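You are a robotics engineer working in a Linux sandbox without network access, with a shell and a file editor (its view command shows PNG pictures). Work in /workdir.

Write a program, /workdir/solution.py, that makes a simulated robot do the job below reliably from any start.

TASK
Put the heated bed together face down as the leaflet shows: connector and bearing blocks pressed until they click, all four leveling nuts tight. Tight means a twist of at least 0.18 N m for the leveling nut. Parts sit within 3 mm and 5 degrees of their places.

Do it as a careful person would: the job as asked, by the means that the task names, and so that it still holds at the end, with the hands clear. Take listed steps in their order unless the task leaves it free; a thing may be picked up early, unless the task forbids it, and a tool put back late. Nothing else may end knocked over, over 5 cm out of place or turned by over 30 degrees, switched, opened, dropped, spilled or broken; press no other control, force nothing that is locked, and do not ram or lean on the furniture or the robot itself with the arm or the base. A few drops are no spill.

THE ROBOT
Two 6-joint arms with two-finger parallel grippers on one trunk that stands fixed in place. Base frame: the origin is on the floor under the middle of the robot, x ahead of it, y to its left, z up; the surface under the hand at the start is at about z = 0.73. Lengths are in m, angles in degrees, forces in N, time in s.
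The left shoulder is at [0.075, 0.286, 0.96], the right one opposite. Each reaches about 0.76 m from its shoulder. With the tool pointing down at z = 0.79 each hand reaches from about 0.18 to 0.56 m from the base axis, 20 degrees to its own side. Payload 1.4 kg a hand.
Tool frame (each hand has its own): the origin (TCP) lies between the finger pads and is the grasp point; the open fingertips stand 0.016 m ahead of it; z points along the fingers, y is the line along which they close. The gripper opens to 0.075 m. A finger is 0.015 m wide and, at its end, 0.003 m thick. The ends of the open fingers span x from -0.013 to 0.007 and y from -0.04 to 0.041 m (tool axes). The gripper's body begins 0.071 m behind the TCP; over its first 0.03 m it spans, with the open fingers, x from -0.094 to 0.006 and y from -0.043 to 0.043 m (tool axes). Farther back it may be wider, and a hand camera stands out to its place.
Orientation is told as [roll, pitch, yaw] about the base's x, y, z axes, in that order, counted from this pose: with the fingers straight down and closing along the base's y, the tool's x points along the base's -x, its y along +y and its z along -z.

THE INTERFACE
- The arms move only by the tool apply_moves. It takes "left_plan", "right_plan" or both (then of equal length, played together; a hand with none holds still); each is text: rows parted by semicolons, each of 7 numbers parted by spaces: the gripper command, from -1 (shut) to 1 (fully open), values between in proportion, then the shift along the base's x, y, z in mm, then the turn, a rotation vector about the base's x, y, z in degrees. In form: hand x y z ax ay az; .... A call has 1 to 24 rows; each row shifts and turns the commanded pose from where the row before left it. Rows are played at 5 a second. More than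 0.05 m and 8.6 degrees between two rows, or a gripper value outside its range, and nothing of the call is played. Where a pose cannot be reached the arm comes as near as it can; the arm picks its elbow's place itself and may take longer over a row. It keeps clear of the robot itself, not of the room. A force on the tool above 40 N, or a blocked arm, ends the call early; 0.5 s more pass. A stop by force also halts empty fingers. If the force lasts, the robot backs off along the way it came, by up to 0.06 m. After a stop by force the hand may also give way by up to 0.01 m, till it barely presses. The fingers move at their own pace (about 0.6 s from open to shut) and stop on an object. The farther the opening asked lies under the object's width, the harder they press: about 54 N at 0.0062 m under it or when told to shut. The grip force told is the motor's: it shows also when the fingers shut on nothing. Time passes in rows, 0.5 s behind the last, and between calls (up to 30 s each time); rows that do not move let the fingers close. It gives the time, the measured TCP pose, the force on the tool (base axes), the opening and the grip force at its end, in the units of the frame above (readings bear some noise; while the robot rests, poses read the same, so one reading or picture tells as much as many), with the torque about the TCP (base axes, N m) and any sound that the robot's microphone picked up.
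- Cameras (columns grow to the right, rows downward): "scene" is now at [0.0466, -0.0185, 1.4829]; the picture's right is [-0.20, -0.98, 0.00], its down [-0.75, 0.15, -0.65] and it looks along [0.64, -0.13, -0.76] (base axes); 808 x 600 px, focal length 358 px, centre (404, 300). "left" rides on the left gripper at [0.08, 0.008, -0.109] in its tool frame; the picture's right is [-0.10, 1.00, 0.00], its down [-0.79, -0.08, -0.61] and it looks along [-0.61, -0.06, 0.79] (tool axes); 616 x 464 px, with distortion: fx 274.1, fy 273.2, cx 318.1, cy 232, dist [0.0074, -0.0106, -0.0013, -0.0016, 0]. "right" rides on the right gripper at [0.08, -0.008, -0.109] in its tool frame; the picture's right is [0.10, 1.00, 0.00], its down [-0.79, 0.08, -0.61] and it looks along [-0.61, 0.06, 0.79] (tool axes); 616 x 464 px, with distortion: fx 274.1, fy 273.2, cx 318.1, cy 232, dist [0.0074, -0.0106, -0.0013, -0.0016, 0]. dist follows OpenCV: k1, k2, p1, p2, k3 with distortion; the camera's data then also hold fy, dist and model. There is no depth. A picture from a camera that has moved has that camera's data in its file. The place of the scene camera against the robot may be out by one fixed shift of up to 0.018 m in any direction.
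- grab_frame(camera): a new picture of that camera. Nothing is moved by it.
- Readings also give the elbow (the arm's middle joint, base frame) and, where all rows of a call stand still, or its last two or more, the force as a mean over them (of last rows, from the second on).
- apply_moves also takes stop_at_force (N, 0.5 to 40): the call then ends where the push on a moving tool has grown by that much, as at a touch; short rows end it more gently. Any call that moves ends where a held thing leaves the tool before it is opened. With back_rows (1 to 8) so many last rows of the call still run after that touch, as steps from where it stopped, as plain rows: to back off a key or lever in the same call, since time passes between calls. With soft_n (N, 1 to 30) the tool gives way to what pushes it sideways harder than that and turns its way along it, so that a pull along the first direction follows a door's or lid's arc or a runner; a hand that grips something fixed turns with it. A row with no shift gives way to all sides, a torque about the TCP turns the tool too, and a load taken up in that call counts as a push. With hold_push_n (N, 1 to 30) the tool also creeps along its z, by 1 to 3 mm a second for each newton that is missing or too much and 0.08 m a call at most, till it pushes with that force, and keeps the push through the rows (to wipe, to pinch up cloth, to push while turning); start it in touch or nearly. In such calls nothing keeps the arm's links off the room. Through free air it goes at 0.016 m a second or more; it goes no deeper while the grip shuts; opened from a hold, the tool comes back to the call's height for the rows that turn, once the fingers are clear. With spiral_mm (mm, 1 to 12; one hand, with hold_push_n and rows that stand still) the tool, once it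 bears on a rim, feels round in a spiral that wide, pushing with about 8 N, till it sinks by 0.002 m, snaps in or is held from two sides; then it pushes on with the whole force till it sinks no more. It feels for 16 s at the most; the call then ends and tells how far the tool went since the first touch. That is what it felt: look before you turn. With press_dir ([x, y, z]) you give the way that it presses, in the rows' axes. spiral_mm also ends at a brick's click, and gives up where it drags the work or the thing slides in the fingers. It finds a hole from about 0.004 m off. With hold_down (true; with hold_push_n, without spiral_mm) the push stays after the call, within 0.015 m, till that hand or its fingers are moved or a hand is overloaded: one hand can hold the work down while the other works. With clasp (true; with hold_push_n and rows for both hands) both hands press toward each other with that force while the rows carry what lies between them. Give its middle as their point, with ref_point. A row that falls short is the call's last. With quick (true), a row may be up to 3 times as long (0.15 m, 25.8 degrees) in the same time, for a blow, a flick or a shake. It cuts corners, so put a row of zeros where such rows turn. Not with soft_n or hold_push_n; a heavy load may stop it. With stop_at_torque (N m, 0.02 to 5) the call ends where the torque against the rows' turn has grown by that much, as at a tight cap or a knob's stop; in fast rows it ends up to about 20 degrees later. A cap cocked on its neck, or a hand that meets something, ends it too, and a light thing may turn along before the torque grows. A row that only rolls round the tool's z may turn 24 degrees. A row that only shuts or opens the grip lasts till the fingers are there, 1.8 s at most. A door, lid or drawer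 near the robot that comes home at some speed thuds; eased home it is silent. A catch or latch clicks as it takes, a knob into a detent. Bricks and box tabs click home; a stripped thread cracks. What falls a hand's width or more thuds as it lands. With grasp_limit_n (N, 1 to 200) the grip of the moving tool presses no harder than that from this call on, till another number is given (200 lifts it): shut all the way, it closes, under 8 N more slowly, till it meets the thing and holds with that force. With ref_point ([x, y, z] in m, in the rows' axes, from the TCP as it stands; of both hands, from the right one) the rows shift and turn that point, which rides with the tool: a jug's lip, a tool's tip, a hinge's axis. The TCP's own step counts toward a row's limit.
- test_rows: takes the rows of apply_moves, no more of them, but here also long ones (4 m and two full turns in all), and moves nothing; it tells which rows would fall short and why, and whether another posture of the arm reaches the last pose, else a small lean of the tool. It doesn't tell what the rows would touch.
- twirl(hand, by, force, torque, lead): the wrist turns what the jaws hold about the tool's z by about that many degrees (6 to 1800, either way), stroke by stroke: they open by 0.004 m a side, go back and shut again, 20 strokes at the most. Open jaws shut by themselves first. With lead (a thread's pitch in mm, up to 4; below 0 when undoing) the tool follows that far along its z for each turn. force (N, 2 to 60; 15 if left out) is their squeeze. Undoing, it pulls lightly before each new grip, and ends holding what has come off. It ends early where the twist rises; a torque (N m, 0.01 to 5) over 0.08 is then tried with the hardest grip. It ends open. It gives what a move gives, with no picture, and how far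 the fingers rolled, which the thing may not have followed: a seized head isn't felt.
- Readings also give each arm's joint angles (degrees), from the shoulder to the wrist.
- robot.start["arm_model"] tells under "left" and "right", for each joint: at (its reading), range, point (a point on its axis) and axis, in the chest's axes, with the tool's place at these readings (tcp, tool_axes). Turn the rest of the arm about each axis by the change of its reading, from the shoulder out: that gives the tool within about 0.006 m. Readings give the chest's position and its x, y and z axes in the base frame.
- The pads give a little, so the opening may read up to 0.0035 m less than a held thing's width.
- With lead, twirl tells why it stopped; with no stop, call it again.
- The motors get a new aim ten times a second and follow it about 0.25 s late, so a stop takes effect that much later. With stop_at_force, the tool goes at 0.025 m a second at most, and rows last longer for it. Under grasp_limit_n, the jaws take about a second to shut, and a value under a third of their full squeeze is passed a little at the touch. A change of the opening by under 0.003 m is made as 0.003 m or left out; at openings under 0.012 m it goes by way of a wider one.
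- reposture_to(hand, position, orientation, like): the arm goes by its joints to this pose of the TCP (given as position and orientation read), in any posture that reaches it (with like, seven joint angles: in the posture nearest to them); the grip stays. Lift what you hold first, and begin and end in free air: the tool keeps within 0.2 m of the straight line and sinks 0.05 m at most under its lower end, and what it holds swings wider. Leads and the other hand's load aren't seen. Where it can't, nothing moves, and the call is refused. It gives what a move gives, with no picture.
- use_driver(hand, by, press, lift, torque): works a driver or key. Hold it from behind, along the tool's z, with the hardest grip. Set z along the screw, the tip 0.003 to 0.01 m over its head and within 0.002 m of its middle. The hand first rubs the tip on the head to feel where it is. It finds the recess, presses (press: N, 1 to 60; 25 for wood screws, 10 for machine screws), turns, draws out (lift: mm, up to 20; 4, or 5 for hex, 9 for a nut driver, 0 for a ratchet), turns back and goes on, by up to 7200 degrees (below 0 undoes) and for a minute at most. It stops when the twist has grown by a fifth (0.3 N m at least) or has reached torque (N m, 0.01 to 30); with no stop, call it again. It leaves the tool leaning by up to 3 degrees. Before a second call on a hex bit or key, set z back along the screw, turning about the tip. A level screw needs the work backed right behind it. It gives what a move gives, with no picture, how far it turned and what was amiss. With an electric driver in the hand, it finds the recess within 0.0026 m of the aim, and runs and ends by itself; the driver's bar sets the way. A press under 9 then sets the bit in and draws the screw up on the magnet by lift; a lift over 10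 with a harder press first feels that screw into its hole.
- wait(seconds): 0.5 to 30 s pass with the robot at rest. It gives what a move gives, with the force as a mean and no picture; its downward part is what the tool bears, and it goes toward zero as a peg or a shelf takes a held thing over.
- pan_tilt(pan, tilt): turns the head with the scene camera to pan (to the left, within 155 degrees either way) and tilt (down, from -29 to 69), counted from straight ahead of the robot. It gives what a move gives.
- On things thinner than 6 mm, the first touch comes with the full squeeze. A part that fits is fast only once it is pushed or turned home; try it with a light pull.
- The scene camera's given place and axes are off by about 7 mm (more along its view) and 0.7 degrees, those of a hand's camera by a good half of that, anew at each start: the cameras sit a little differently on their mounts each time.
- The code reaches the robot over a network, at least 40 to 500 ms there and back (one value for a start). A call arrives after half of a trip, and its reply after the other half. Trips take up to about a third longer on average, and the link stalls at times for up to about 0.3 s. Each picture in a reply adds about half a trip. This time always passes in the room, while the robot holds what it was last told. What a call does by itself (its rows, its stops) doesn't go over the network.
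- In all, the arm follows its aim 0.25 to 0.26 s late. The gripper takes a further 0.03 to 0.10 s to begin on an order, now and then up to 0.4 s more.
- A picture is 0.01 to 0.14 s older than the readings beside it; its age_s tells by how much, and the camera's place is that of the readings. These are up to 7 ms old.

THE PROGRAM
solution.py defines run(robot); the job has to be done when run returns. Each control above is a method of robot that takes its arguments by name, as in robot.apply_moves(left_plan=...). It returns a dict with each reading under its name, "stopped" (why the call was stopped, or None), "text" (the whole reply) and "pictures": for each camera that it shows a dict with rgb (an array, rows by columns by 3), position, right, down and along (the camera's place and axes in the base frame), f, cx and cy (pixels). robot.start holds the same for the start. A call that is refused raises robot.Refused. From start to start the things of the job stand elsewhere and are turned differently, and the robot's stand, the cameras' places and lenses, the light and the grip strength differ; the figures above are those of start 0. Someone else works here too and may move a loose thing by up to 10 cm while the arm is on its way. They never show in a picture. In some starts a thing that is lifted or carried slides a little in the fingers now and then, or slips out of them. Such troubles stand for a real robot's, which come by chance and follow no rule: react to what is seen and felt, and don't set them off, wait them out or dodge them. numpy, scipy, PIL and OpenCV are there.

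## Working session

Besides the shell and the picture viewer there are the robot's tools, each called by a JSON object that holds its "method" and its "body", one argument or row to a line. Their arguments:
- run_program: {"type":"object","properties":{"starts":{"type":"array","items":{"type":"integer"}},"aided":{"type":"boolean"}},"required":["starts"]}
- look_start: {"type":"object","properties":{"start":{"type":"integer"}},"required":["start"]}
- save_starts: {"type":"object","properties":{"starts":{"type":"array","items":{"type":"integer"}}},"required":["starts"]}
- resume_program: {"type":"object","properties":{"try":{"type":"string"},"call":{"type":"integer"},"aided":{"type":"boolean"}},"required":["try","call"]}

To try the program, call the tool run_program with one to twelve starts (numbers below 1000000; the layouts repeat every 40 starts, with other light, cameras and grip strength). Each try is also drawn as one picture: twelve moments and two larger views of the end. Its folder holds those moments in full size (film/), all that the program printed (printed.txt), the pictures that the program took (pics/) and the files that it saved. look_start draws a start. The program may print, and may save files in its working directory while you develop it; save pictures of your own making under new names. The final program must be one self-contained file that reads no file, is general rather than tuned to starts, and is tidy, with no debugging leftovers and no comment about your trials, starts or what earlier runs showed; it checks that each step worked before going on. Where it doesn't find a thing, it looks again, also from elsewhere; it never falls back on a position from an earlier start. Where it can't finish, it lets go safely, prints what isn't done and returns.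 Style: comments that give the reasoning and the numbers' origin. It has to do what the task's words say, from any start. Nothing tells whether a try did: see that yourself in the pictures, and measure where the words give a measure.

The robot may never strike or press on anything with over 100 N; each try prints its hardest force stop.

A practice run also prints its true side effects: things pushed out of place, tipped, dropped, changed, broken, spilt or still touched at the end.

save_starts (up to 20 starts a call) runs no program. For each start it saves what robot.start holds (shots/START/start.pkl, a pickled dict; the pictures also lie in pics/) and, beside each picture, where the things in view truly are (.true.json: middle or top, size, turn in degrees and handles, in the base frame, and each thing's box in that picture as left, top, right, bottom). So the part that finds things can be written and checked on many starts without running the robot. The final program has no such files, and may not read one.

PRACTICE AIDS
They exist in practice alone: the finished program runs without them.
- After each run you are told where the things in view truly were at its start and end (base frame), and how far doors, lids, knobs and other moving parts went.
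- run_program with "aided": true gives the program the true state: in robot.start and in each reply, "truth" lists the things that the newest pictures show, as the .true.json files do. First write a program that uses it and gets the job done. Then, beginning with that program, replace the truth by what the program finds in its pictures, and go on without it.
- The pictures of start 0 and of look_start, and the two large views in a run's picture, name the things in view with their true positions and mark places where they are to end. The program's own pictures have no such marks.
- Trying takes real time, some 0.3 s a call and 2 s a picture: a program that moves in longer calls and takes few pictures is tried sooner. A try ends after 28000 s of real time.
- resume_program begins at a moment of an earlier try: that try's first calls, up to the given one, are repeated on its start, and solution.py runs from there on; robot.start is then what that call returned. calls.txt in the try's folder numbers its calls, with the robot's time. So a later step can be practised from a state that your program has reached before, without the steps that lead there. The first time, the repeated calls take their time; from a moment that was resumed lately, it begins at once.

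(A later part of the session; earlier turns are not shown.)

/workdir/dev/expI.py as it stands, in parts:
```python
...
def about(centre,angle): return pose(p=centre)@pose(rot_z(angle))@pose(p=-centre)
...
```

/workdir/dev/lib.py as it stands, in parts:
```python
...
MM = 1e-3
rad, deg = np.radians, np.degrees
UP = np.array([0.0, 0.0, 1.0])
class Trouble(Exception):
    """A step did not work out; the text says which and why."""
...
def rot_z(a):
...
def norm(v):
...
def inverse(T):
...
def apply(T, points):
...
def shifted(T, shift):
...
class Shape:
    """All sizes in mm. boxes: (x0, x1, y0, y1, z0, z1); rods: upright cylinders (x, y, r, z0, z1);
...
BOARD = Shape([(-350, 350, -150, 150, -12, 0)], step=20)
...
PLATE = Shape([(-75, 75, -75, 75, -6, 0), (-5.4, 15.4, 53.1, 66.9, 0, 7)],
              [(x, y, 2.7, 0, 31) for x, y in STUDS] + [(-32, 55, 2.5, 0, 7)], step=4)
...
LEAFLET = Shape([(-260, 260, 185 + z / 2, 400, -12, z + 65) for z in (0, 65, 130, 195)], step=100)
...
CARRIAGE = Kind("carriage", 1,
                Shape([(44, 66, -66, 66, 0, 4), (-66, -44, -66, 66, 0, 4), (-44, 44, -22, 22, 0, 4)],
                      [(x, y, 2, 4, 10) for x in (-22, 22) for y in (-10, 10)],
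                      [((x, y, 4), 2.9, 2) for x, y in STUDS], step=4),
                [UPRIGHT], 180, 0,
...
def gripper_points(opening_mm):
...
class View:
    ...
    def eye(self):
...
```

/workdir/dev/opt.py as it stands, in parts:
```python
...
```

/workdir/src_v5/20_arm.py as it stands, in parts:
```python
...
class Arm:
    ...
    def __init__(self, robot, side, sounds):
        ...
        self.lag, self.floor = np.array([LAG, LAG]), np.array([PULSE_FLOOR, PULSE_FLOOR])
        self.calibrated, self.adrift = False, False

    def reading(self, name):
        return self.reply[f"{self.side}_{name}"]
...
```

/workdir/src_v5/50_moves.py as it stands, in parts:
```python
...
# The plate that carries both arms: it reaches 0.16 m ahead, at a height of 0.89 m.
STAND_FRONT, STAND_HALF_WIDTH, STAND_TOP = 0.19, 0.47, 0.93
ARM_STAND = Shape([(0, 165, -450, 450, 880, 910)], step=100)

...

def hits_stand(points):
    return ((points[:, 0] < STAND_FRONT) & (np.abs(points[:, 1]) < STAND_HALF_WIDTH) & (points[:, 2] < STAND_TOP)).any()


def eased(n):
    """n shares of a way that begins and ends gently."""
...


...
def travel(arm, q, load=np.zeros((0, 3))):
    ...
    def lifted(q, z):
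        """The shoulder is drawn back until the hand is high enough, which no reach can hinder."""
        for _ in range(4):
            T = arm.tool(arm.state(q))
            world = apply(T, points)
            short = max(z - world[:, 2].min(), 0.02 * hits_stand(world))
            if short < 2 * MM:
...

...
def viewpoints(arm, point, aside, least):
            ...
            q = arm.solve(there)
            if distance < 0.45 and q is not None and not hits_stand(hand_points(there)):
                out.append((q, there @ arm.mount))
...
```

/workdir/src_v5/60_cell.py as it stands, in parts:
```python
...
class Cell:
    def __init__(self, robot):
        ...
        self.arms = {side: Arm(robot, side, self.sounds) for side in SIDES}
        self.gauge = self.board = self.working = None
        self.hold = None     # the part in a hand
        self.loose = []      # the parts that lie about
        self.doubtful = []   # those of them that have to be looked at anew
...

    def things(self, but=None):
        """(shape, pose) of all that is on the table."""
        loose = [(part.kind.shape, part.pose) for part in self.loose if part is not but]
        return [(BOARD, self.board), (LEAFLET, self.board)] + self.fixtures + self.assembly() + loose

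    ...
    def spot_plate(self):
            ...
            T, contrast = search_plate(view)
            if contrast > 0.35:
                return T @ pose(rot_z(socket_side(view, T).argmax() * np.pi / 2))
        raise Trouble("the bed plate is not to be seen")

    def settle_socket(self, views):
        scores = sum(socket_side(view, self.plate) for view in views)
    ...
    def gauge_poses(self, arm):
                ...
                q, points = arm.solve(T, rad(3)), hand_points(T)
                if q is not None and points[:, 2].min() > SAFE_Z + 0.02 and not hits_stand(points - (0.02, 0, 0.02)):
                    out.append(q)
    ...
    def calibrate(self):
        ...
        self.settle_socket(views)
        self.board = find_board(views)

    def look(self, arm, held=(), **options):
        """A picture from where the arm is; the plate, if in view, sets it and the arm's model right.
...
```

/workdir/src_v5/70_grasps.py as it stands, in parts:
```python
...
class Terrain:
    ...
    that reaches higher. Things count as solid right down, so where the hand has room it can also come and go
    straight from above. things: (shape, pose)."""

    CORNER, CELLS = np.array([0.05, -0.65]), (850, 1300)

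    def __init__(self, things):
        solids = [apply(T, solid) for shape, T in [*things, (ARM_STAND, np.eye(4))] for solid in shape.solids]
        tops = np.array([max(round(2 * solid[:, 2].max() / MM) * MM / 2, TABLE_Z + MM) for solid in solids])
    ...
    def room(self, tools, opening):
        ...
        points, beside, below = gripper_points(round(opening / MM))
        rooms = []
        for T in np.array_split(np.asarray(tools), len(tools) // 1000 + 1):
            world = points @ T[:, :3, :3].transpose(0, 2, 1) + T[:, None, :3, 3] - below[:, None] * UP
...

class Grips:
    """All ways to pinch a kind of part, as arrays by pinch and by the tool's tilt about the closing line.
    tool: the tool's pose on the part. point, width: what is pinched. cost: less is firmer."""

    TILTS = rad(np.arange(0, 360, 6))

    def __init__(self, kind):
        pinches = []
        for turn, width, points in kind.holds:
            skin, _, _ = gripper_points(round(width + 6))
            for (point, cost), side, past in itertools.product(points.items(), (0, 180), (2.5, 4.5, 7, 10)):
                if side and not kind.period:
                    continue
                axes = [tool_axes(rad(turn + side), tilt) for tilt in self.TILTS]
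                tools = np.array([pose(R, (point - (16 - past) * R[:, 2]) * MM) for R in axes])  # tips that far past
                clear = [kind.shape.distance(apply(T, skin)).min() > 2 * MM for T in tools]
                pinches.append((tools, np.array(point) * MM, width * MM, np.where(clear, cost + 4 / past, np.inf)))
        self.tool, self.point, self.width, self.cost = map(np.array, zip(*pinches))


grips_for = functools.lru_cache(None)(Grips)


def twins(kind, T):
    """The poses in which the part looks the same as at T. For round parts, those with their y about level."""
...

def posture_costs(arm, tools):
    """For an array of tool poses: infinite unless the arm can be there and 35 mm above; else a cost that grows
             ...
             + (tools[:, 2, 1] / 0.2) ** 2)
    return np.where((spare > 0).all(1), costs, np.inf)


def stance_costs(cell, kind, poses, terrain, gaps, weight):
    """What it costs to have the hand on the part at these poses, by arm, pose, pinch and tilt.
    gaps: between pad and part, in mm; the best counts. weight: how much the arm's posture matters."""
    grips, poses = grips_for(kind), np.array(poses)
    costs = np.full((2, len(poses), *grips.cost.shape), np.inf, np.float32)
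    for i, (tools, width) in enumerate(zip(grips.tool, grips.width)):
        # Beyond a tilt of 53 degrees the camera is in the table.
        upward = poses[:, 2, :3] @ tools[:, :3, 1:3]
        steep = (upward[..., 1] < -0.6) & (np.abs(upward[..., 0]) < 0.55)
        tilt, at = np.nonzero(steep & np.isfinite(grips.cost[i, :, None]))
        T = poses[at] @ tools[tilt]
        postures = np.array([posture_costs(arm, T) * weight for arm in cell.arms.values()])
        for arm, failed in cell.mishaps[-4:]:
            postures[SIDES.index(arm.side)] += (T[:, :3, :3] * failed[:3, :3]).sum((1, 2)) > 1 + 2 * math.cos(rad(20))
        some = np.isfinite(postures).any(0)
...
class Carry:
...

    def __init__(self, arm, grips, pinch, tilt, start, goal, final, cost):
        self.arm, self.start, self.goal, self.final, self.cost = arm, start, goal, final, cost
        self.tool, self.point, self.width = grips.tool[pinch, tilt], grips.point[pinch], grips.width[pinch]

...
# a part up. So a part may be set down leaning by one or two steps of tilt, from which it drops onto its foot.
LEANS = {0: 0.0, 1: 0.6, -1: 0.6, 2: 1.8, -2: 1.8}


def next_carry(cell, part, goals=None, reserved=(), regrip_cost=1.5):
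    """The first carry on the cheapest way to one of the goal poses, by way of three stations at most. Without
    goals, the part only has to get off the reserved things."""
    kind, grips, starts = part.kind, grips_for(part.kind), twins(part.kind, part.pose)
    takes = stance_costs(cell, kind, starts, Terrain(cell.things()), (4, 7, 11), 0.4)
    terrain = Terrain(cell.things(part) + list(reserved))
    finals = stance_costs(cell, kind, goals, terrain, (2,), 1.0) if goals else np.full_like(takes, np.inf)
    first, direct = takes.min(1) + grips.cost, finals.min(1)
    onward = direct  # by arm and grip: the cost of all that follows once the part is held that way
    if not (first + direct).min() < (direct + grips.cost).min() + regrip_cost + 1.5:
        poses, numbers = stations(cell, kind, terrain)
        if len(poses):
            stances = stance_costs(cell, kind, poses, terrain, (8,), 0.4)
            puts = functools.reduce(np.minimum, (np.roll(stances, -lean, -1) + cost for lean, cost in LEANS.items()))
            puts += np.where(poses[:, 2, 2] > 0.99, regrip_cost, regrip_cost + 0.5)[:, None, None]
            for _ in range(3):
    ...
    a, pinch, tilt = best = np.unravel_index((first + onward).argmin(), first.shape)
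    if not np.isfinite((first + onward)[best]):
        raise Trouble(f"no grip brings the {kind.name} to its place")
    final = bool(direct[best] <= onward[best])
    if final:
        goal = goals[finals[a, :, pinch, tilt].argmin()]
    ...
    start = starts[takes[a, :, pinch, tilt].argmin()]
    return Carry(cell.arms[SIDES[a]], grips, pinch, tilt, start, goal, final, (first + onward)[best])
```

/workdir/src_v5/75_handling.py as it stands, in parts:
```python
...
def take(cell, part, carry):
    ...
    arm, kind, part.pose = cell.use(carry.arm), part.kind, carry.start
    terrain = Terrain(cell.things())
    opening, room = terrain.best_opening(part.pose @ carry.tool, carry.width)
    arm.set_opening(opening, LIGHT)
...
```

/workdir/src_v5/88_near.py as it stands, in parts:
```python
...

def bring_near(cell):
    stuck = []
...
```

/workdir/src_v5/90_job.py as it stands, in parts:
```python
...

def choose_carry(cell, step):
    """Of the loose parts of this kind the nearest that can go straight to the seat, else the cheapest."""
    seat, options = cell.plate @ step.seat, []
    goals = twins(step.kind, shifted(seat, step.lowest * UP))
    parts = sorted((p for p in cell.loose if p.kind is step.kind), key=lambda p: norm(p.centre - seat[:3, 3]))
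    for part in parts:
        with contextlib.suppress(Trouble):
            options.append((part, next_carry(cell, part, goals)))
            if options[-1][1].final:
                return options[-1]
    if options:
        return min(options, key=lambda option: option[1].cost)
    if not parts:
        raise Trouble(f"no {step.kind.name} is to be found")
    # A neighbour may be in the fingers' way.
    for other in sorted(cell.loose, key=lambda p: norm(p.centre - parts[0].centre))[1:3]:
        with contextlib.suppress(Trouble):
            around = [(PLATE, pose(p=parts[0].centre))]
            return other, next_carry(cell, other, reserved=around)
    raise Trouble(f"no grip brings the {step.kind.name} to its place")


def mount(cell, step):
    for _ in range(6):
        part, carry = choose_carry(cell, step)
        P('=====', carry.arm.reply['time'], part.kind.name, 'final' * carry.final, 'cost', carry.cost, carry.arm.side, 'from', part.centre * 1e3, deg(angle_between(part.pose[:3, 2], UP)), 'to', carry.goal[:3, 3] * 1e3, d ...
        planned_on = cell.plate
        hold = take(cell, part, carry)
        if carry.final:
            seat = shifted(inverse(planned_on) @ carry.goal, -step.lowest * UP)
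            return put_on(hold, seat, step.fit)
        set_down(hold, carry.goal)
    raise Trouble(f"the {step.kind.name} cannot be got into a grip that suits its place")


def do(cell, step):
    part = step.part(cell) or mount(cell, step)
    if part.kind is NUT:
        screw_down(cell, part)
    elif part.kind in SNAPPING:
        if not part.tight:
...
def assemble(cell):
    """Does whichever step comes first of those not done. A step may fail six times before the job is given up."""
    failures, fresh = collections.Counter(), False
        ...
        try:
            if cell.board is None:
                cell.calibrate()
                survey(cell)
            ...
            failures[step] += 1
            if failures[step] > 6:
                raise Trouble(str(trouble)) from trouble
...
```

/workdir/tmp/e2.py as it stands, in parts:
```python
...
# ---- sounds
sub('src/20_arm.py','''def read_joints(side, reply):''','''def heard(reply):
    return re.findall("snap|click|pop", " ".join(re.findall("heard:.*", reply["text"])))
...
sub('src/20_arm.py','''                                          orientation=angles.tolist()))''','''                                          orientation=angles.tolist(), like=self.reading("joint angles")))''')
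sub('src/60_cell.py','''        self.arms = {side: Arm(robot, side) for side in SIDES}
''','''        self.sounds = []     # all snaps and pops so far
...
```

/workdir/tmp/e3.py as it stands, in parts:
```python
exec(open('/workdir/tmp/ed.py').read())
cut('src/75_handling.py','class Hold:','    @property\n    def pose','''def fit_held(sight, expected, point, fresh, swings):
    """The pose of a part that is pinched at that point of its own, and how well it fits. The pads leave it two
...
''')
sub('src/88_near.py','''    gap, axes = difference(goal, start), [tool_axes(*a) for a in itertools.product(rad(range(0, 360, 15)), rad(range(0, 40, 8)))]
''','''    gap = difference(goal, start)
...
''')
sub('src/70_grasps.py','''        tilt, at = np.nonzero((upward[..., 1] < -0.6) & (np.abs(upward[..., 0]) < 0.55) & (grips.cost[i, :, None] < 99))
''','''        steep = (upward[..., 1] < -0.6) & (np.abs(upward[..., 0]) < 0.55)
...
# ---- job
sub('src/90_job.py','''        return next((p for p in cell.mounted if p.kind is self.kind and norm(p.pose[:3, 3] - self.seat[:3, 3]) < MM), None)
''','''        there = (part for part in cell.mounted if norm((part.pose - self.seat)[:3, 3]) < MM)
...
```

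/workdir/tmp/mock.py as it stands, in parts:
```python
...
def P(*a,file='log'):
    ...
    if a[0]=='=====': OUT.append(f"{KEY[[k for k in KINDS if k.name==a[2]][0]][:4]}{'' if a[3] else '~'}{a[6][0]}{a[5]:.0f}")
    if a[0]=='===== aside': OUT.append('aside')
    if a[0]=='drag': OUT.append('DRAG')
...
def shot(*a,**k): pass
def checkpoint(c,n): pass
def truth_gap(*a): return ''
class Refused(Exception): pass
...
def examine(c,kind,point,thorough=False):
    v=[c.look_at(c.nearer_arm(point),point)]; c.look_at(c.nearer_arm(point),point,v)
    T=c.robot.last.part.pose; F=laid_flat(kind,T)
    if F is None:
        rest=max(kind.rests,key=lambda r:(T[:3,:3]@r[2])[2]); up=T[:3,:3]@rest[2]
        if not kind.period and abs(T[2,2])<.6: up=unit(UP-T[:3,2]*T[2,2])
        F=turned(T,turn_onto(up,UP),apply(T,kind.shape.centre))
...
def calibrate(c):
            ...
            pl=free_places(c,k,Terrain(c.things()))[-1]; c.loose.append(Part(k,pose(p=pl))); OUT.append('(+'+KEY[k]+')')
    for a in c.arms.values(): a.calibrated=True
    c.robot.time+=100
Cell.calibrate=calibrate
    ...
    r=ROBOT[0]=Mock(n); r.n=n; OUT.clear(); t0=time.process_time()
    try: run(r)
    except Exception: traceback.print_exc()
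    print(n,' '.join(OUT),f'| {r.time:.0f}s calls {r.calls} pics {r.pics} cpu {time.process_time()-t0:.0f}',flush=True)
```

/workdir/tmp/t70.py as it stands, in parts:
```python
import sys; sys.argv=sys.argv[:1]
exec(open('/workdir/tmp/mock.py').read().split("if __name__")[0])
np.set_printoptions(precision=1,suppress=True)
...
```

```bash
cd /workdir; export OMP_NUM_THREADS=1; cat > tmp/e4.py <<'E'
import sys; sys.path.insert(0,'/workdir/tmp')
from ed import *
f='src/70_grasps.py'
sub(f,'''straight from above. things: (shape, pose)."""
''','''straight from above. things: (shape, pose). bold: the hand keeps only a third of its usual distance."""
''')
sub(f,'''    def __init__(self, things):
        solids''','''    def __init__(self, things, bold=False):
        self.bold = bold
        solids''')
sub(f,'''        rooms = []
        for T in np.array_split''','''        beside, below, rooms = beside / (3 if self.bold else 1), below / (3 if self.bold else 1), []
        for T in np.array_split''')
cut(f,'class Grips:','grips_for = ','''class Grips:
    """All ways to pinch a kind of part, as arrays by pinch and by the tool's tilt about the closing line.
    tool: the tool's pose on the part. point, width: what is pinched. cost: less is firmer. firm: good for mounting.
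    bold: also with the very tips and edges of the pads, which will do to get a part into the open."""

    TILTS = rad(np.arange(0, 360, 6))
    # How far the fingertips go past the point and how far beside it they are, in mm.
    FIRM, SLIGHT = [(2.5, 0), (4.5, 0), (7, 0), (10, 0)], [(1, 0), (1.5, -3.5), (1.5, 3.5), (4, -4), (4, 4)]

    def __init__(self, kind, bold):
        pinches = []
        for turn, width, points in kind.holds:
            skin, _, _ = gripper_points(round(width + 6))
            ways = itertools.product(points.items(), (0, 180) if kind.period else (0,), self.FIRM + self.SLIGHT * bold)
            for (point, cost), side, (past, aside) in ways:
                axes = [tool_axes(rad(turn + side), tilt) for tilt in self.TILTS]
                tools = np.array([pose(R, (point + R @ (aside, 0, past - 16)) * MM) for R in axes])
                clear = [kind.shape.distance(apply(T, skin)).min() > 2 * MM for T in tools]
                costs = np.where(clear, cost + 4 / past + 0.5 * abs(aside), np.inf)
                pinches.append((tools, np.array(point) * MM, width * MM, costs, (past, aside) in self.FIRM))
        self.tool, self.point, self.width, self.cost, self.firm = map(np.array, zip(*pinches))


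''')
sub(f,'''def posture_costs(arm, tools):''','''def posture_costs(arm, tools, bold=False):''')
sub(f,'''    return np.where((spare > 0).all(1), costs, np.inf)''','''    return np.where((spare > -0.6 * RESERVE * bold).all(1), costs, np.inf)''')
sub(f,'''def stance_costs(cell, kind, poses, terrain, gaps, weight):''','''def stance_costs(cell, grips, poses, terrain, gaps=(4, 7, 11), weight=0.4):''')
sub(f,'''    grips, poses = grips_for(kind), np.array(poses)
''','''    poses = np.array(poses)
''')
sub(f,'''        # Beyond a tilt of 53 degrees the camera is in the table.''','''        # Beyond a tilt of 55 degrees the camera is in the table.''')
sub(f,'''(upward[..., 1] < -0.6)''','''(upward[..., 1] < -0.57)''')
sub(f,'''[posture_costs(arm, T) * weight''','''[posture_costs(arm, T, terrain.bold) * weight''')
sub(f,'''postures[SIDES.index(arm.side)] += (T[:, :3, :3] * failed[:3, :3]).sum((1, 2)) > 1 + 2 * math.cos(rad(20))''',
'''alike = (T[:, :3, :3] * failed[:3, :3]).sum((1, 2)) > 1 + 2 * math.cos(rad(20))
            postures[SIDES.index(arm.side)] += 2 * alike''')
sub(f,'''    def __init__(self, arm, grips, pinch, tilt, start, goal, final, cost):
        self.arm, self.start, self.goal, self.final, self.cost = arm, start, goal, final, cost
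''','''    def __init__(self, arm, grips, pinch, tilt, start, goal, final, cost, bold):
        self.arm, self.start, self.goal, self.final, self.cost, self.bold = arm, start, goal, final, cost, bold
''')
sub(f,'''def next_carry(cell, part, goals=None, reserved=(), regrip_cost=1.5):''','''def next_carry(cell, part, goals=None, reserved=(), bold=False):''')
sub(f,'''LEANS = {0: 0.0, 1: 0.6, -1: 0.6, 2: 1.8, -2: 1.8}
''','''LEANS = {0: 0.0, 1: 0.6, -1: 0.6, 2: 1.8, -2: 1.8}
REGRIP_COST = 1.5
''')
sub(f,'''    goals, the part only has to get off the reserved things."""
    kind, grips, starts = part.kind, grips_for(part.kind), twins(part.kind, part.pose)
    takes = stance_costs(cell, kind, starts, Terrain(cell.things()), (4, 7, 11), 0.4)
    terrain = Terrain(cell.things(part) + list(reserved))
    finals = stance_costs(cell, kind, goals, terrain, (2,), 1.0) if goals else np.full_like(takes, np.inf)
    first, direct = takes.min(1) + grips.cost, finals.min(1)
''','''    goals, the part only has to get off the reserved things. bold: in taking it; that is tried if nothing else does."""
    kind, grips, starts = part.kind, grips_for(part.kind, bold), twins(part.kind, part.pose)
    takes = stance_costs(cell, grips, starts, Terrain(cell.things(), bold))
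    terrain = Terrain(cell.things(part) + list(reserved))
    finals = stance_costs(cell, grips, goals, terrain, (2,), 1.0) if goals else np.full_like(takes, np.inf)
    first, direct = takes.min(1) + grips.cost, np.where(grips.firm[:, None], finals.min(1), np.inf)
''')
sub(f,'''    if not (first + direct).min() < (direct + grips.cost).min() + regrip_cost + 1.5:''','''    if np.isfinite(first).any() and not (first + direct).min() < (direct + grips.cost).min() + 2 * REGRIP_COST:''')
sub(f,'''stance_costs(cell, kind, poses, terrain, (8,), 0.4)''','''stance_costs(cell, grips, poses, terrain, (8,))''')
sub(f,'''np.where(poses[:, 2, 2] > 0.99, regrip_cost, regrip_cost + 0.5)[:, None, None]''','''REGRIP_COST + 0.5 * (poses[:, 2, 2] < 0.99)[:, None, None]''')
sub(f,'''    if not np.isfinite((first + onward)[best]):
        raise''','''    if not np.isfinite((first + onward)[best]):
        if not bold:
            return next_carry(cell, part, goals, reserved, True)
        raise''')
sub(f,'''goal, final, (first + onward)[best])
''','''goal, final, (first + onward)[best] + 5 * bold, bold)


def within_grasp(cell, part, things, bold=False):
    """Whether a hand could take the part if only these things stood about."""
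    grips, terrain = grips_for(part.kind, bold), Terrain(things, bold)
    return np.isfinite(stance_costs(cell, grips, twins(part.kind, part.pose), terrain)).any()
''')
f='src/75_handling.py'
sub(f,'''    terrain = Terrain(cell.things())
    opening, room = terrain.best_opening(part.pose''','''    terrain = Terrain(cell.things(), carry.bold)
    opening, room = terrain.best_opening(part.pose''')
f='src/90_job.py'
cut(f,'def choose_carry(','def mount(','''def choose_carry(cell, step):
    """Of the loose parts of this kind the nearest that can go straight to the seat, else the cheapest.
    If other parts keep the hands from all of them, one of those is put aside."""
    seat, options = cell.plate @ step.seat, []
    goals = twins(step.kind, shifted(seat, step.lowest * UP))
    parts = sorted((p for p in cell.loose if p.kind is step.kind), key=lambda p: norm(p.centre - seat[:3, 3]))
    for part in parts:
        with contextlib.suppress(Trouble):
            options.append((part, next_carry(cell, part, goals)))
            if options[-1][1].final and not options[-1][1].bold:
                return options[-1]
    if options:
        return min(options, key=lambda option: option[1].cost)
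    for part in parts:
        others = sorted((p for p in cell.loose if p is not part), key=lambda p: norm(p.centre - part.centre))
        things = cell.furniture() + cell.assembly()
        for other in others[::-1] if within_grasp(cell, part, things, True) else ():
            if within_grasp(cell, part, things + [(other.kind.shape, other.pose)], True):
                things.append((other.kind.shape, other.pose))
                continue
            with contextlib.suppress(Trouble):
                return other, next_carry(cell, other, reserved=[(PLATE, pose(p=p.centre)) for p in (part, other)])
    raise Trouble(f"no grip brings the {step.kind.name} to its place" if parts else f"no {step.kind.name} is found")


def hemmed_in(cell, plate):
    """The loose parts that no hand could take any more when their turn comes, with the plate at this pose."""
    def built_before(kind):
        last = max(i for i, step in enumerate(STEPS) if step.kind is kind)
        return [(PLATE, plate)] + [(step.kind.shape, plate @ step.seat) for step in STEPS[:last]]

    return [part for part in cell.loose if not within_grasp(cell, part, cell.furniture() + built_before(part.kind))
            and within_grasp(cell, part, cell.furniture(), True)]


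def make_room(cell):
    """Brings the bare plate near, having put aside the parts that it would run into or shut off."""
    stuck = []
    for _ in range(14):
        goal = better_place(cell, stuck)
        way = [cell.plate] if goal is None else swept(cell, goal)
        parts = ([] if goal is None else in_the_way(cell, goal)) + hemmed_in(cell, way[-1])
        parts = [part for part in dict.fromkeys(parts) if part not in stuck and part.kind is not CARRIAGE]
        reserved = [(PLATE, T) for T in way] + [(step.kind.shape, way[-1] @ step.seat) for step in STEPS]
        if parts:
            try:
                carry = next_carry(cell, parts[0], reserved=reserved)
            except Trouble:
                stuck.append(parts[0])
                continue
            P('===== aside', parts[0].kind.name, carry.cost, carry.arm.side, parts[0].centre * 1e3, carry.goal[:3, 3] * 1e3)  #D
            set_down(take(cell, parts[0], carry), carry.goal)
        elif goal is None:
            return
        else:
            drag_plate(cell, goal)


''')
sub(f,'bring_near(cell)','make_room(cell)')
sub(f,'may fail six times','may fail eight times'); sub(f,'failures[step] > 6','failures[step] > 8')
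sub(f,'''            if cell.board is None:
''','''            if not cell.calibrated:
''')
s=open('src/88_near.py').read(); open('src/88_near.py','w').write(s[:s.index('def bring_near')].rstrip()+'\n')
f='src/60_cell.py'
sub(f,'''    def things(self, but=None):''','''    def furniture(self):
        return [(BOARD, self.board), (LEAFLET, self.board)] + self.fixtures

    def things(self, but=None):''')
sub(f,'''[(BOARD, self.board), (LEAFLET, self.board)] + self.fixtures + self.assembly() + loose''','''self.furniture() + self.assembly() + loose''')
sub(f,'''        self.gauge = self.board = self.working = None
''','''        self.gauge = self.board = self.working = None
        self.calibrated = False
''')
sub(f,'''            if contrast > 0.35:
''','''            if contrast > 0.35:
                if self.board is None:
                    self.note_board([view])
''')
sub(f,'''    def settle_socket(''','''    def note_board(self, views):
        self.board = find_board(views)
        for arm in self.arms.values():
            arm.obstacles = [(ARM_STAND, np.eye(4)), (LEAFLET, inverse(self.board))]

    def settle_socket(''')
sub(f,'''not hits_stand(points - (0.02, 0, 0.02))''','''not crowded(arm, points, 45 * MM)''')
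sub(f,'''        self.board = find_board(views)

    def look(''','''        self.note_board(views)
        self.calibrated = True

    def look(''')
f='src/20_arm.py'
sub(f,'''        self.calibrated, self.adrift = False, False
''','''        self.calibrated, self.adrift = False, False
        self.obstacles = []  # what is too tall to pass over, each with the inverse of its pose
''')
f='src/50_moves.py'
sub(f,'''STAND_FRONT, STAND_HALF_WIDTH, STAND_TOP = 0.19, 0.47, 0.93
ARM_STAND = Shape([(0, 165, -450, 450, 880, 910)], step=100)''','''ARM_STAND = Shape([(0, 160, -450, 450, 730, 905)], step=100)''')
cut(f,'def hits_stand','def eased','''def crowded(arm, points, margin=25 * MM):
    return any(shape.distance(apply(T, points)).min() < margin for shape, T in arm.obstacles)


''')
sub(f,'''        """The shoulder is drawn back until the hand is high enough, which no reach can hinder."""
        for _ in range(4):''','''        """The shoulder is drawn back until the hand is high and clear enough, which no reach can hinder."""
        for _ in range(6):''')
sub(f,'0.02 * hits_stand(world)','0.02 * crowded(arm, world)')
sub(f,'not hits_stand(hand_points(there))','not crowded(arm, hand_points(there))')
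E
python3 tmp/e4.py && grep -n "hits_stand\|STAND_FRONT\|stance_costs\|grips_for" src/*.py; cat src/30_plate.py | sed -n 1,216p
```

```text
src/70_grasps.py:73:grips_for = functools.lru_cache(None)(Grips)
src/70_grasps.py:97:def stance_costs(cell, grips, poses, terrain, gaps=(4, 7, 11), weight=0.4):
src/70_grasps.py:165:    kind, grips, starts = part.kind, grips_for(part.kind, bold), twins(part.kind, part.pose)
src/70_grasps.py:166:    takes = stance_costs(cell, grips, starts, Terrain(cell.things(), bold))
src/70_grasps.py:168:    finals = stance_costs(cell, grips, goals, terrain, (2,), 1.0) if goals else np.full_like(takes, np.inf)
src/70_grasps.py:174:            stances = stance_costs(cell, grips, poses, terrain, (8,))
src/70_grasps.py:201:    grips, terrain = grips_for(part.kind, bold), Terrain(things, bold)
src/70_grasps.py:202:    return np.isfinite(stance_costs(cell, grips, twins(part.kind, part.pose), terrain)).any()


# ---------------------------------------------------------------------------
# The plate as a gauge. Its bright rim is a square of known size, so each picture
# of it tells where the camera is. A Kalman filter learns from that both where the
# plate lies and by how much each arm's readings are off.
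# ---------------------------------------------------------------------------

RIM_HALF = 74 * MM  # to the middle of the bright line, which is 2 mm wide
RIM_OUT = np.repeat([rot_z(k * np.pi / 2)[:, 0] for k in range(4)], 48, axis=0)
RIM_ALONG = np.cross(UP, RIM_OUT)
RIM = RIM_OUT * RIM_HALF + RIM_ALONG * np.tile(np.linspace(-70, 70, 48), 4)[:, None] * MM
# What the arm's model leaves unexplained in a camera's pose.
POSE_NOISE = np.diag([(0.2 * MM) ** 2] * 3 + [rad(0.08) ** 2] * 3)


def plate_contrast(view, poses, sigma):
    """For poses of the plate in the camera's axes: how far it is colourless inside and board or table outside."""
    green, value = view.greenness(), view.rgb.max(2)
    board = ramp(green, 0.05, 0.15)
    level = np.median(value[green > 0.15]) if (green > 0.15).any() else 100.0
    ground = blurred(np.maximum(board, ramp(value / level, 1.0, 1.3)).astype(np.float32), sigma)
    rim, out = RIM[2::4], RIM_OUT[2::4]
    points = np.vstack([rim - 5 * MM * out, rim + 7 * MM * out - 6 * MM * UP])
    pixels = view.lens(points @ poses[:, :3, :3].transpose(0, 2, 1) + poses[:, None, :3, 3])
    seen, level = view.shows(pixels), sample(ground, pixels)
    return ((level[:, len(rim):] - level[:, :len(rim)]) * (seen[:, len(rim):] & seen[:, :len(rim)])).mean(1)


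def search_plate(view):
    """The plate's pose, but for quarter turns, from a picture of the whole table; and how clearly it shows."""
    def best(xs, ys, turns):
        poses = np.array([pose(rot_z(turn), (x, y, PLATE_Z)) for turn in turns for x in xs for y in ys])
        scores = plate_contrast(view, inverse(view.pose) @ poses, 1.5)
        return poses[scores.argmax()], scores.max()

    T, _ = best(np.arange(0.25, 0.78, 0.01), np.arange(-0.4, 0.4, 0.01), rad(np.arange(0, 90, 10)))
    near = np.arange(-5, 6) * 2 * MM
    return best(T[0, 3] + near, T[1, 3] + near, heading(T) + rad(np.arange(-8, 9, 2)))


def socket_side(view, T):
    """A score for each quarter turn of T: the white lettering lies opposite the white socket."""
    x, y = np.meshgrid(np.arange(-28, 28.1, 1.0), np.arange(50, 66, 1.0))
    strip = np.stack([x, y, 0 * x], -1).reshape(-1, 3) * MM
    ends = np.abs(strip[:, 0]) > 18 * MM
    white, scores = view.rgb.min(2), []
    for k in range(4):
        turned = T @ pose(rot_z(k * np.pi / 2))
        socket = sample(white, view.project(apply(turned, strip + 6 * MM * UP)))
        letters = sample(white, view.project(apply(turned, -strip)))
        scores.append(socket[~ends].mean() - socket[ends].mean() + letters[ends].mean())
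    return np.array(scores)


def rim_points(view, T, reach, hidden):
    """Looks for the bright line within reach (pixels) of where T puts it: model points, pixels, normals."""
    pixels = view.lens(apply(T, RIM))
    normals = unit(view.lens(apply(T, RIM + MM * RIM_ALONG)) - pixels) @ [[0, -1], [1, 0]]
    across = ((view.lens(apply(T, RIM + MM * RIM_OUT)) - pixels) * normals).sum(1)
    normals *= np.sign(across)[:, None]
    s = np.arange(-reach - 7, reach + 7.01, 0.25)
    profiles = sample(view.rgb[..., ::2].min(2), pixels[:, None] + normals[:, None] * s[:, None], cv2.INTER_CUBIC)
    slope = np.gradient(cv2.GaussianBlur(profiles, (9, 1), 1.5), axis=1)
    half = np.round(np.clip(np.abs(across), 0.9, 5) * 4).astype(int)[:, None]
    middles, rows = np.flatnonzero(np.abs(s) <= reach), np.arange(len(RIM))[:, None]
    strength = np.minimum(slope[rows, middles - half], -1.5 * slope[rows, middles + half])
    middle, offset = middles[strength.argmax(1)][:, None], 0
    for sign in (1, -1):  # the line's middle lies halfway between its rising and its falling flank
        window = middle - sign * half + np.arange(-3, 4)
        peak = window[rows, (sign * slope[rows, window]).argmax(1)[:, None]]
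        a, b, c = (sign * slope[rows, peak + np.arange(-1, 2)]).T
        offset += (s[peak[:, 0]] + 0.25 * np.clip(0.5 * (a - c) / np.minimum(a - 2 * b + c, -1e-6), -1, 1)) / 2
    visible = view.shows(pixels) & ~hidden
    found = visible & (strength.max(1) > 1)
    return RIM[found], (pixels + normals * offset[:, None])[found], normals[found], visible.sum()


def fit_pose(expected, doubt, step, groups, sigma, rounds=3):
    """Robust Gauss-Newton for the small motion of a thing from its expected pose, with covariance doubt.
    groups: (view, camera from outer axes, model points, pixels, normals). Gives motion, covariance, residuals."""
    prior = np.linalg.inv(doubt)
    for _ in range(rounds):
        T, rows, gaps = moved(expected, step), [], []
        for view, into, points, pixels, normals in groups:
            arms = points @ T[:3, :3].T
            local = apply(into, arms + T[:3, 3])
            gaps.append(((view.lens(local) - pixels) * normals).sum(1))
            n = normals * view.focal / local[:, 2:]
            pull = np.c_[n, -(n * local[:, :2]).sum(1) / local[:, 2]] @ into[:3, :3]
            rows.append(np.hstack([pull, np.cross(arms, pull)]))
        J, gaps = np.vstack(rows), np.concatenate(gaps)
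        weights = (0.7 * sigma * (1 + (gaps / sigma) ** 2)) ** -2
        covariance = np.linalg.inv(J.T @ (J * weights[:, None]) + prior)
        step = step - covariance @ (J.T @ (weights * gaps) + prior @ step)
    return step, covariance, gaps


def draw_plate(view, expected, doubt):
    """Where the plate is too uncertain to look for a thin line: draws poses, and narrows down on those that
    fit the colours. Gives the plate's motion from its expected pose."""
    random, step, spread = np.random.default_rng(0), np.zeros(6), doubt
    for sigma in (8, 6, 4, 3, 2, 2):
        steps = step + random.normal(size=(600, 6)) @ np.linalg.cholesky(spread * 2).T
        scores = plate_contrast(view, np.array([moved(expected, s) for s in steps]), sigma)
        scores -= 0.002 * (steps @ np.linalg.inv(doubt) * steps).sum(1)
        elite = steps[np.argsort(-scores)[:25]]
        step, spread = elite.mean(0), np.cov(elite.T) + 0.02 * spread
    return step


def rim_hidden(T, covers):
    """The rim points that the camera sees at under 15 degrees (they glare) or behind one of the covers,
    which are (shape, pose on the plate). T: the plate in the camera's axes."""
    eye = inverse(T)[:3, 3]
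    hidden = unit(eye - RIM)[:, 2] < math.sin(rad(15))
    for shape, place in covers:
        hidden |= shape.hides(apply(inverse(place), RIM), apply(inverse(place), eye), 1.5 * MM)
    return hidden


def fit_plate(view, expected, doubt, covers, carriage, step, widest):
    """Fits the rim, beginning at that motion from its expected pose (camera's axes). A carriage that is in place
    hides much of the rim but is as good a gauge itself; carriage is its pose on the plate, or None. Gives the
    motion, its covariance, and the numbers of edge points that agree and that should be visible."""
    hidden = rim_hidden(moved(expected, step), covers)
    sight = carriage is not None and Sight(view, CARRIAGE, [c for c in covers if c[0] is not CARRIAGE.shape])
    for reach, sigma in ((widest, 0.4 * widest), (0.6 * widest, 0.2 * widest), (3, 0.7), (2, 0.35)):
        *found, visible = rim_points(view, moved(expected, step), reach, hidden)
        groups = [(view, np.eye(4), *found)]
        if sight:  # its edges are less sharp, so every second point will do
            view.pose = inverse(moved(expected, step))
            points, pixels, normals = (a[::2] for a in sight.edge_points(carriage, reach)[2:])
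            groups.append((view, np.eye(4), apply(carriage, points), pixels, normals))
            visible += len(points)
        step, covariance, gaps = fit_pose(expected, doubt, step, groups, sigma)
    return step, covariance, (np.abs(gaps) < np.where(np.arange(len(gaps)) < len(found[0]), 0.5, 0.8)).sum(), visible


class Gauge:
    """The filter. Its state: the errors of the left arm, of the right arm, and the plate's x, y and turn."""

    def __init__(self, arms, plate):
        self.arms, self.plate = arms, plate
        self.forget()

    def forget(self):
        self.covariance = np.diag(np.r_[ARM_DOUBT, ARM_DOUBT, 0, 0, 0] ** 2)
        self.loosen(12 * MM, rad(3))

    @staticmethod
    def push(shift, turn):
        return np.diag(np.r_[np.zeros(60), shift, shift, turn] ** 2)

    def loosen(self, shift, turn):
        """The plate may have been moved by about that much."""
        self.covariance = self.covariance + self.push(shift, turn)

    def update(self, arm, view, covers=(), carriage=None, strained=False, at_plate=False):
        """Learns from a hand camera's picture and sets the picture's pose. Gives the number of edge points that
        were used: 0 if too few are in view, None if the plate is not where it should be.
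        strained: the arm bears on something and is bent, so only the picture's pose is set.
        at_plate: the work is at the plate, which may therefore have been pushed."""
        def seen_from_camera(change):
            plate = moved(self.plate, np.array([change[-3], change[-2], 0, 0, 0, change[-1]]))
            return inverse(arm.camera(view.state, arm.errors + change[:30])) @ plate

        expected = seen_from_camera(np.zeros(33))
        view.pose = self.plate @ inverse(expected)
        in_view = (view.shows(view.lens(apply(expected, RIM))) & ~rim_hidden(expected, covers)).sum()
        if carriage is not None:
            in_view += view.shows(view.lens(apply(expected @ carriage, CARRIAGE.shape.points))).sum() // 5
        if in_view < 30 or norm(expected[:3, 3]) > 0.5:
            return 0
        first = 30 * SIDES.index(arm.side)
        C = np.zeros((6, 63))
        C[:, np.r_[first:first + 30, 60:63]] = np.transpose(
            [difference(seen_from_camera(change), expected) for change in np.eye(33) * 1e-6]) / 1e-6
        lever = np.eye(6)  # the camera's own small turns show as shifts of the plate
        lever[:3, 3:] = np.cross(expected[:3, 3] - (0, 0, 0.13), np.eye(3))
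        noise = lever @ POSE_NOISE @ lever.T * (60 if strained else 1)

        # Where the picture does not fit well, two more stories are tried, each at a price in edge points: the swing
        # joint, which no weight loads, has coasted across its play; or the plate has been pushed.
        stories, best = [(0, self.covariance, np.zeros(6))], (np.inf,)
        if arm.calibrated and not strained:
            stories.append((5, self.covariance, -C[:, first] * arm.errors[PLAY][0]))
        if at_plate:
            stories.append((7, self.covariance + self.push(5 * MM, rad(4)), np.zeros(6)))
        for price, prior, coast in stories:
            doubt = C @ prior @ C.T + noise + 2 * np.outer(coast, coast)
            blur = math.sqrt(np.trace(doubt[:3, :3])) * view.focal[0] / norm(expected[:3, 3])  # in pixels
            for drawn in (False, True)[:1 + (blur > 5)]:
                if best[0] > price + 8:
                    start = draw_plate(view, expected, doubt) if drawn else np.zeros(6)
                    step, left, agree, visible = fit_plate(view, expected, doubt, covers, carriage, start,
                                                           np.clip(4 * blur, 4, 10))
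                    surprise = step @ np.linalg.solve(doubt, step)
                    P(arm.side, arm.reply['time'], 'S' * strained, carriage is not None, in_view, agree, visible, 'blur', blur, 'chi', surprise, mmdeg(step), price, 'drawn' * drawn, file='gauge')  #D
                    if agree >= max(0.5 * visible, 15) and surprise < 90:
                        cost = price + surprise / 3 + max(in_view, visible) - agree
                        best = min(best, (cost, prior, coast, doubt, step, left, agree), key=lambda b: b[0])
        if not np.isfinite(best[0]):
            view.pose = self.plate @ inverse(expected)  # as it was before fit_plate
            return None
        _, prior, coast, doubt, step, left, agree = best
        if not strained:
            gain = prior @ C.T @ np.linalg.inv(doubt)
            change, covariance, slack = gain @ step, prior - gain @ (doubt - left) @ gain.T, view.state[2]
            self.covariance = (covariance + covariance.T) / 2
            for i, side in enumerate(SIDES):
                self.arms[side].errors += change[30 * i:30 * i + 30]
            slack[0] = np.clip(slack[0] + 2 * coast @ np.linalg.solve(doubt, step), -1, 1)
            self.plate = moved(self.plate, np.array([change[-3], change[-2], 0, 0, 0, change[-1]]))
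        view.pose = self.plate @ inverse(moved(expected, step))
        return agree
```

```bash
cd /workdir; export OMP_NUM_THREADS=1; python3 - <<'E'
s=open('tmp/mock.py').read()
s=s.replace("    T=c.robot.last.part.pose; F=laid_flat(kind,T)\n","    T=c.robot.last.part.pose\n    if kind.period==np.pi: T=max((T,T@pose(rot_z(np.pi))),key=lambda T:max((T[:3,:3]@r[2])[2] for r in kind.rests))\n    F=laid_flat(kind,T)\n")
s=s.replace("    for a in c.arms.values(): a.calibrated=True\n","    for a in c.arms.values(): a.calibrated=True; a.obstacles=[(ARM_STAND,np.eye(4)),(LEAFLET,inverse(c.board))]\n    c.calibrated=True\n")
s=s.replace("if a[0]=='===== aside': OUT.append('aside')","if a[0]=='===== aside': OUT.append(f'aside:{a[1][:4]}{a[2]:.0f}')")
s=s.replace("    try: run(r)\n","    try:\n        with contextlib.redirect_stdout(None if not VERB else sys.stdout): run(r)\n")
s=s.replace("def checkpoint(c,n): pass","def checkpoint(c,n):\n    if sum('TROUBLE' in o for o in OUT)>1: raise KeyError('two troubles')")
open('tmp/mock.py','w').write(s)
E
(timeout 500 python3 -u tmp/mock.py 5 19 31 28 > tmp/mock1.txt 2>&1 &) ; timeout 500 python3 -u tmp/mock.py 30 24 25 9; sleep 15; cat tmp/mock1.txt
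```

```text
30 aside:bear2 DRAG reli~r11 relir2 conn~l8 connr2 shorl2 talll2 tallr1 talll1 carrl1 blocr1 blocr1 nutr2 [l17/150] nutr1 [r12/180] nutr1 [r17/180] nutr1 [l12/180] | 2378s calls 1079 pics 246 cpu 30
24 aside:tall14 
   LIMIT([-20.  83.  18.  26.   6.   5.] ['set_down', 'travel', 'travel', 'glide']) reli~l5 relir2 conn~r11 conn~l8 connr2 shorl2 tallr1 talll1 tallr2 carrl14 blocr1 blocr1 nutr1 [r17/170] nutr1 
   HIT(-1 row 0/21 at [439.2 -73.9 772. ] ['take', 'take', 'hover_over']) [r12/180] nutr1 [r12/180] nutr1 [l17/170] | 2338s calls 1047 pics 227 cpu 29
25 aside:tall2 aside:leve3 aside:leve5 DRAG relil2 conn~l8 connl2 shorl1 talll1 talll1 talll1 carrl3 blocl1 blocr3 nutl1 [l17/170] nutl1 
   HIT(-1 row 0/21 at [463.9 201.6 777. ] ['take', 'take', 'hover_over']) [l17/170] nutl2 [l17/180] nutr2 [l12/180] | 2415s calls 1099 pics 250 cpu 36
9 (+nut) aside:bear2 aside:leve3 aside:leve3 aside:leve3 DRAG reli~l6 relir3 conn~r11 conn~r8 connr2 shorr2 tallr2 tall~l3 tallr1 tall~r7 tallr1 carrr5 blocr1 blocr1 nutr1 [r17/150] nutr1 [r17/160] nutr1 
   HIT(-1 row 0/22 at [ 507.  -330.2  770.1] ['take', 'take', 'hover_over']) [r12/180] nutr1 [r17/180] | 2534s calls 1139 pics 256 cpu 48
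5 aside:tall10 DRAG reli~l5 relir2 conn~l11 conn~r8 connr2 shorl2 tallr1 tallr1 tallr1 carrl1 blocr1 bloc~r5 blocr1 nutr1 [r17/170] nutl3 
   HIT(-1 row 0/21 at [444.6 -73.2 770.2] ['take', 'use', 'park']) [r12/180] nutr1 [r17/170] nutr1 [r12/180] | 2499s calls 1143 pics 257 cpu 37
19 aside:leve3 aside:tall9 
   HIT(-4 row 13/19 at [325.  319.1 816.1] ['take', 'take', 'hover_over']) 
   HIT(-3 row 0/14 at [325.9 320.5 790.1] ['set_down', 'set_down', 'travel']) DRAG relil3 conn~r13 conn~r7 connr2 shorl2 talll1 talll1 tall~l11 tall~l7 tallr1 carrl1 blocl1 blocr3 nutr1 [r17/170] nutr1 [l17/170] nutr2 [l12/180] nutr1 [r17/180] | 2391s calls 1073 pics 235 cpu 37
31 aside:stra3 DRAG relil4 conn~r13 conn~l8 connl2 shorl1 talll1 talll1 talll3 carrl1 blocl2 blocr2 nutl1 [l12/180] nutl1 [l17/170] nutl2 [l12/170] nutr2 [l12/180] | 2465s calls 1144 pics 266 cpu 32
28 aside:shor10 
   HIT(-4 row 18/22 at [206.7 267.2 774.3] ['take', 'take', 'hover_over']) 
   HIT(-2 row 0/20 at [206.5 267.7 785.5] ['set_down', 'set_down', 'travel']) DRAG reli~l5 relir2 conn~l8 connr2 shorl1 tallr1 talll1 talll1 carrl1 blocr1 blocr1 nutl1 [l17/160] nutr1 [r12/180] nutr1 [r17/180] nutr1 [r17/180] | 2302s calls 1030 pics 226 cpu 28
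```

```bash
cd /workdir; export OMP_NUM_THREADS=1
printf "LIMIT=2200\nUNTIL=9\n" > dev/opt.py; python3 build.py tools full skip opt; python3 -c "import ast;ast.parse(open('solution.py').read())"; (nice -n 19 timeout 2400 python3 -u tmp/mock.py 0 1 2 3 6 7 8 10 11 12 13 14 15 16 17 18 20 22 23 26 27 29 32 33 34 35 36 37 38 > tmp/mock2.txt 2>&1 &)
```

```text
built 2760 lines; long: []
```

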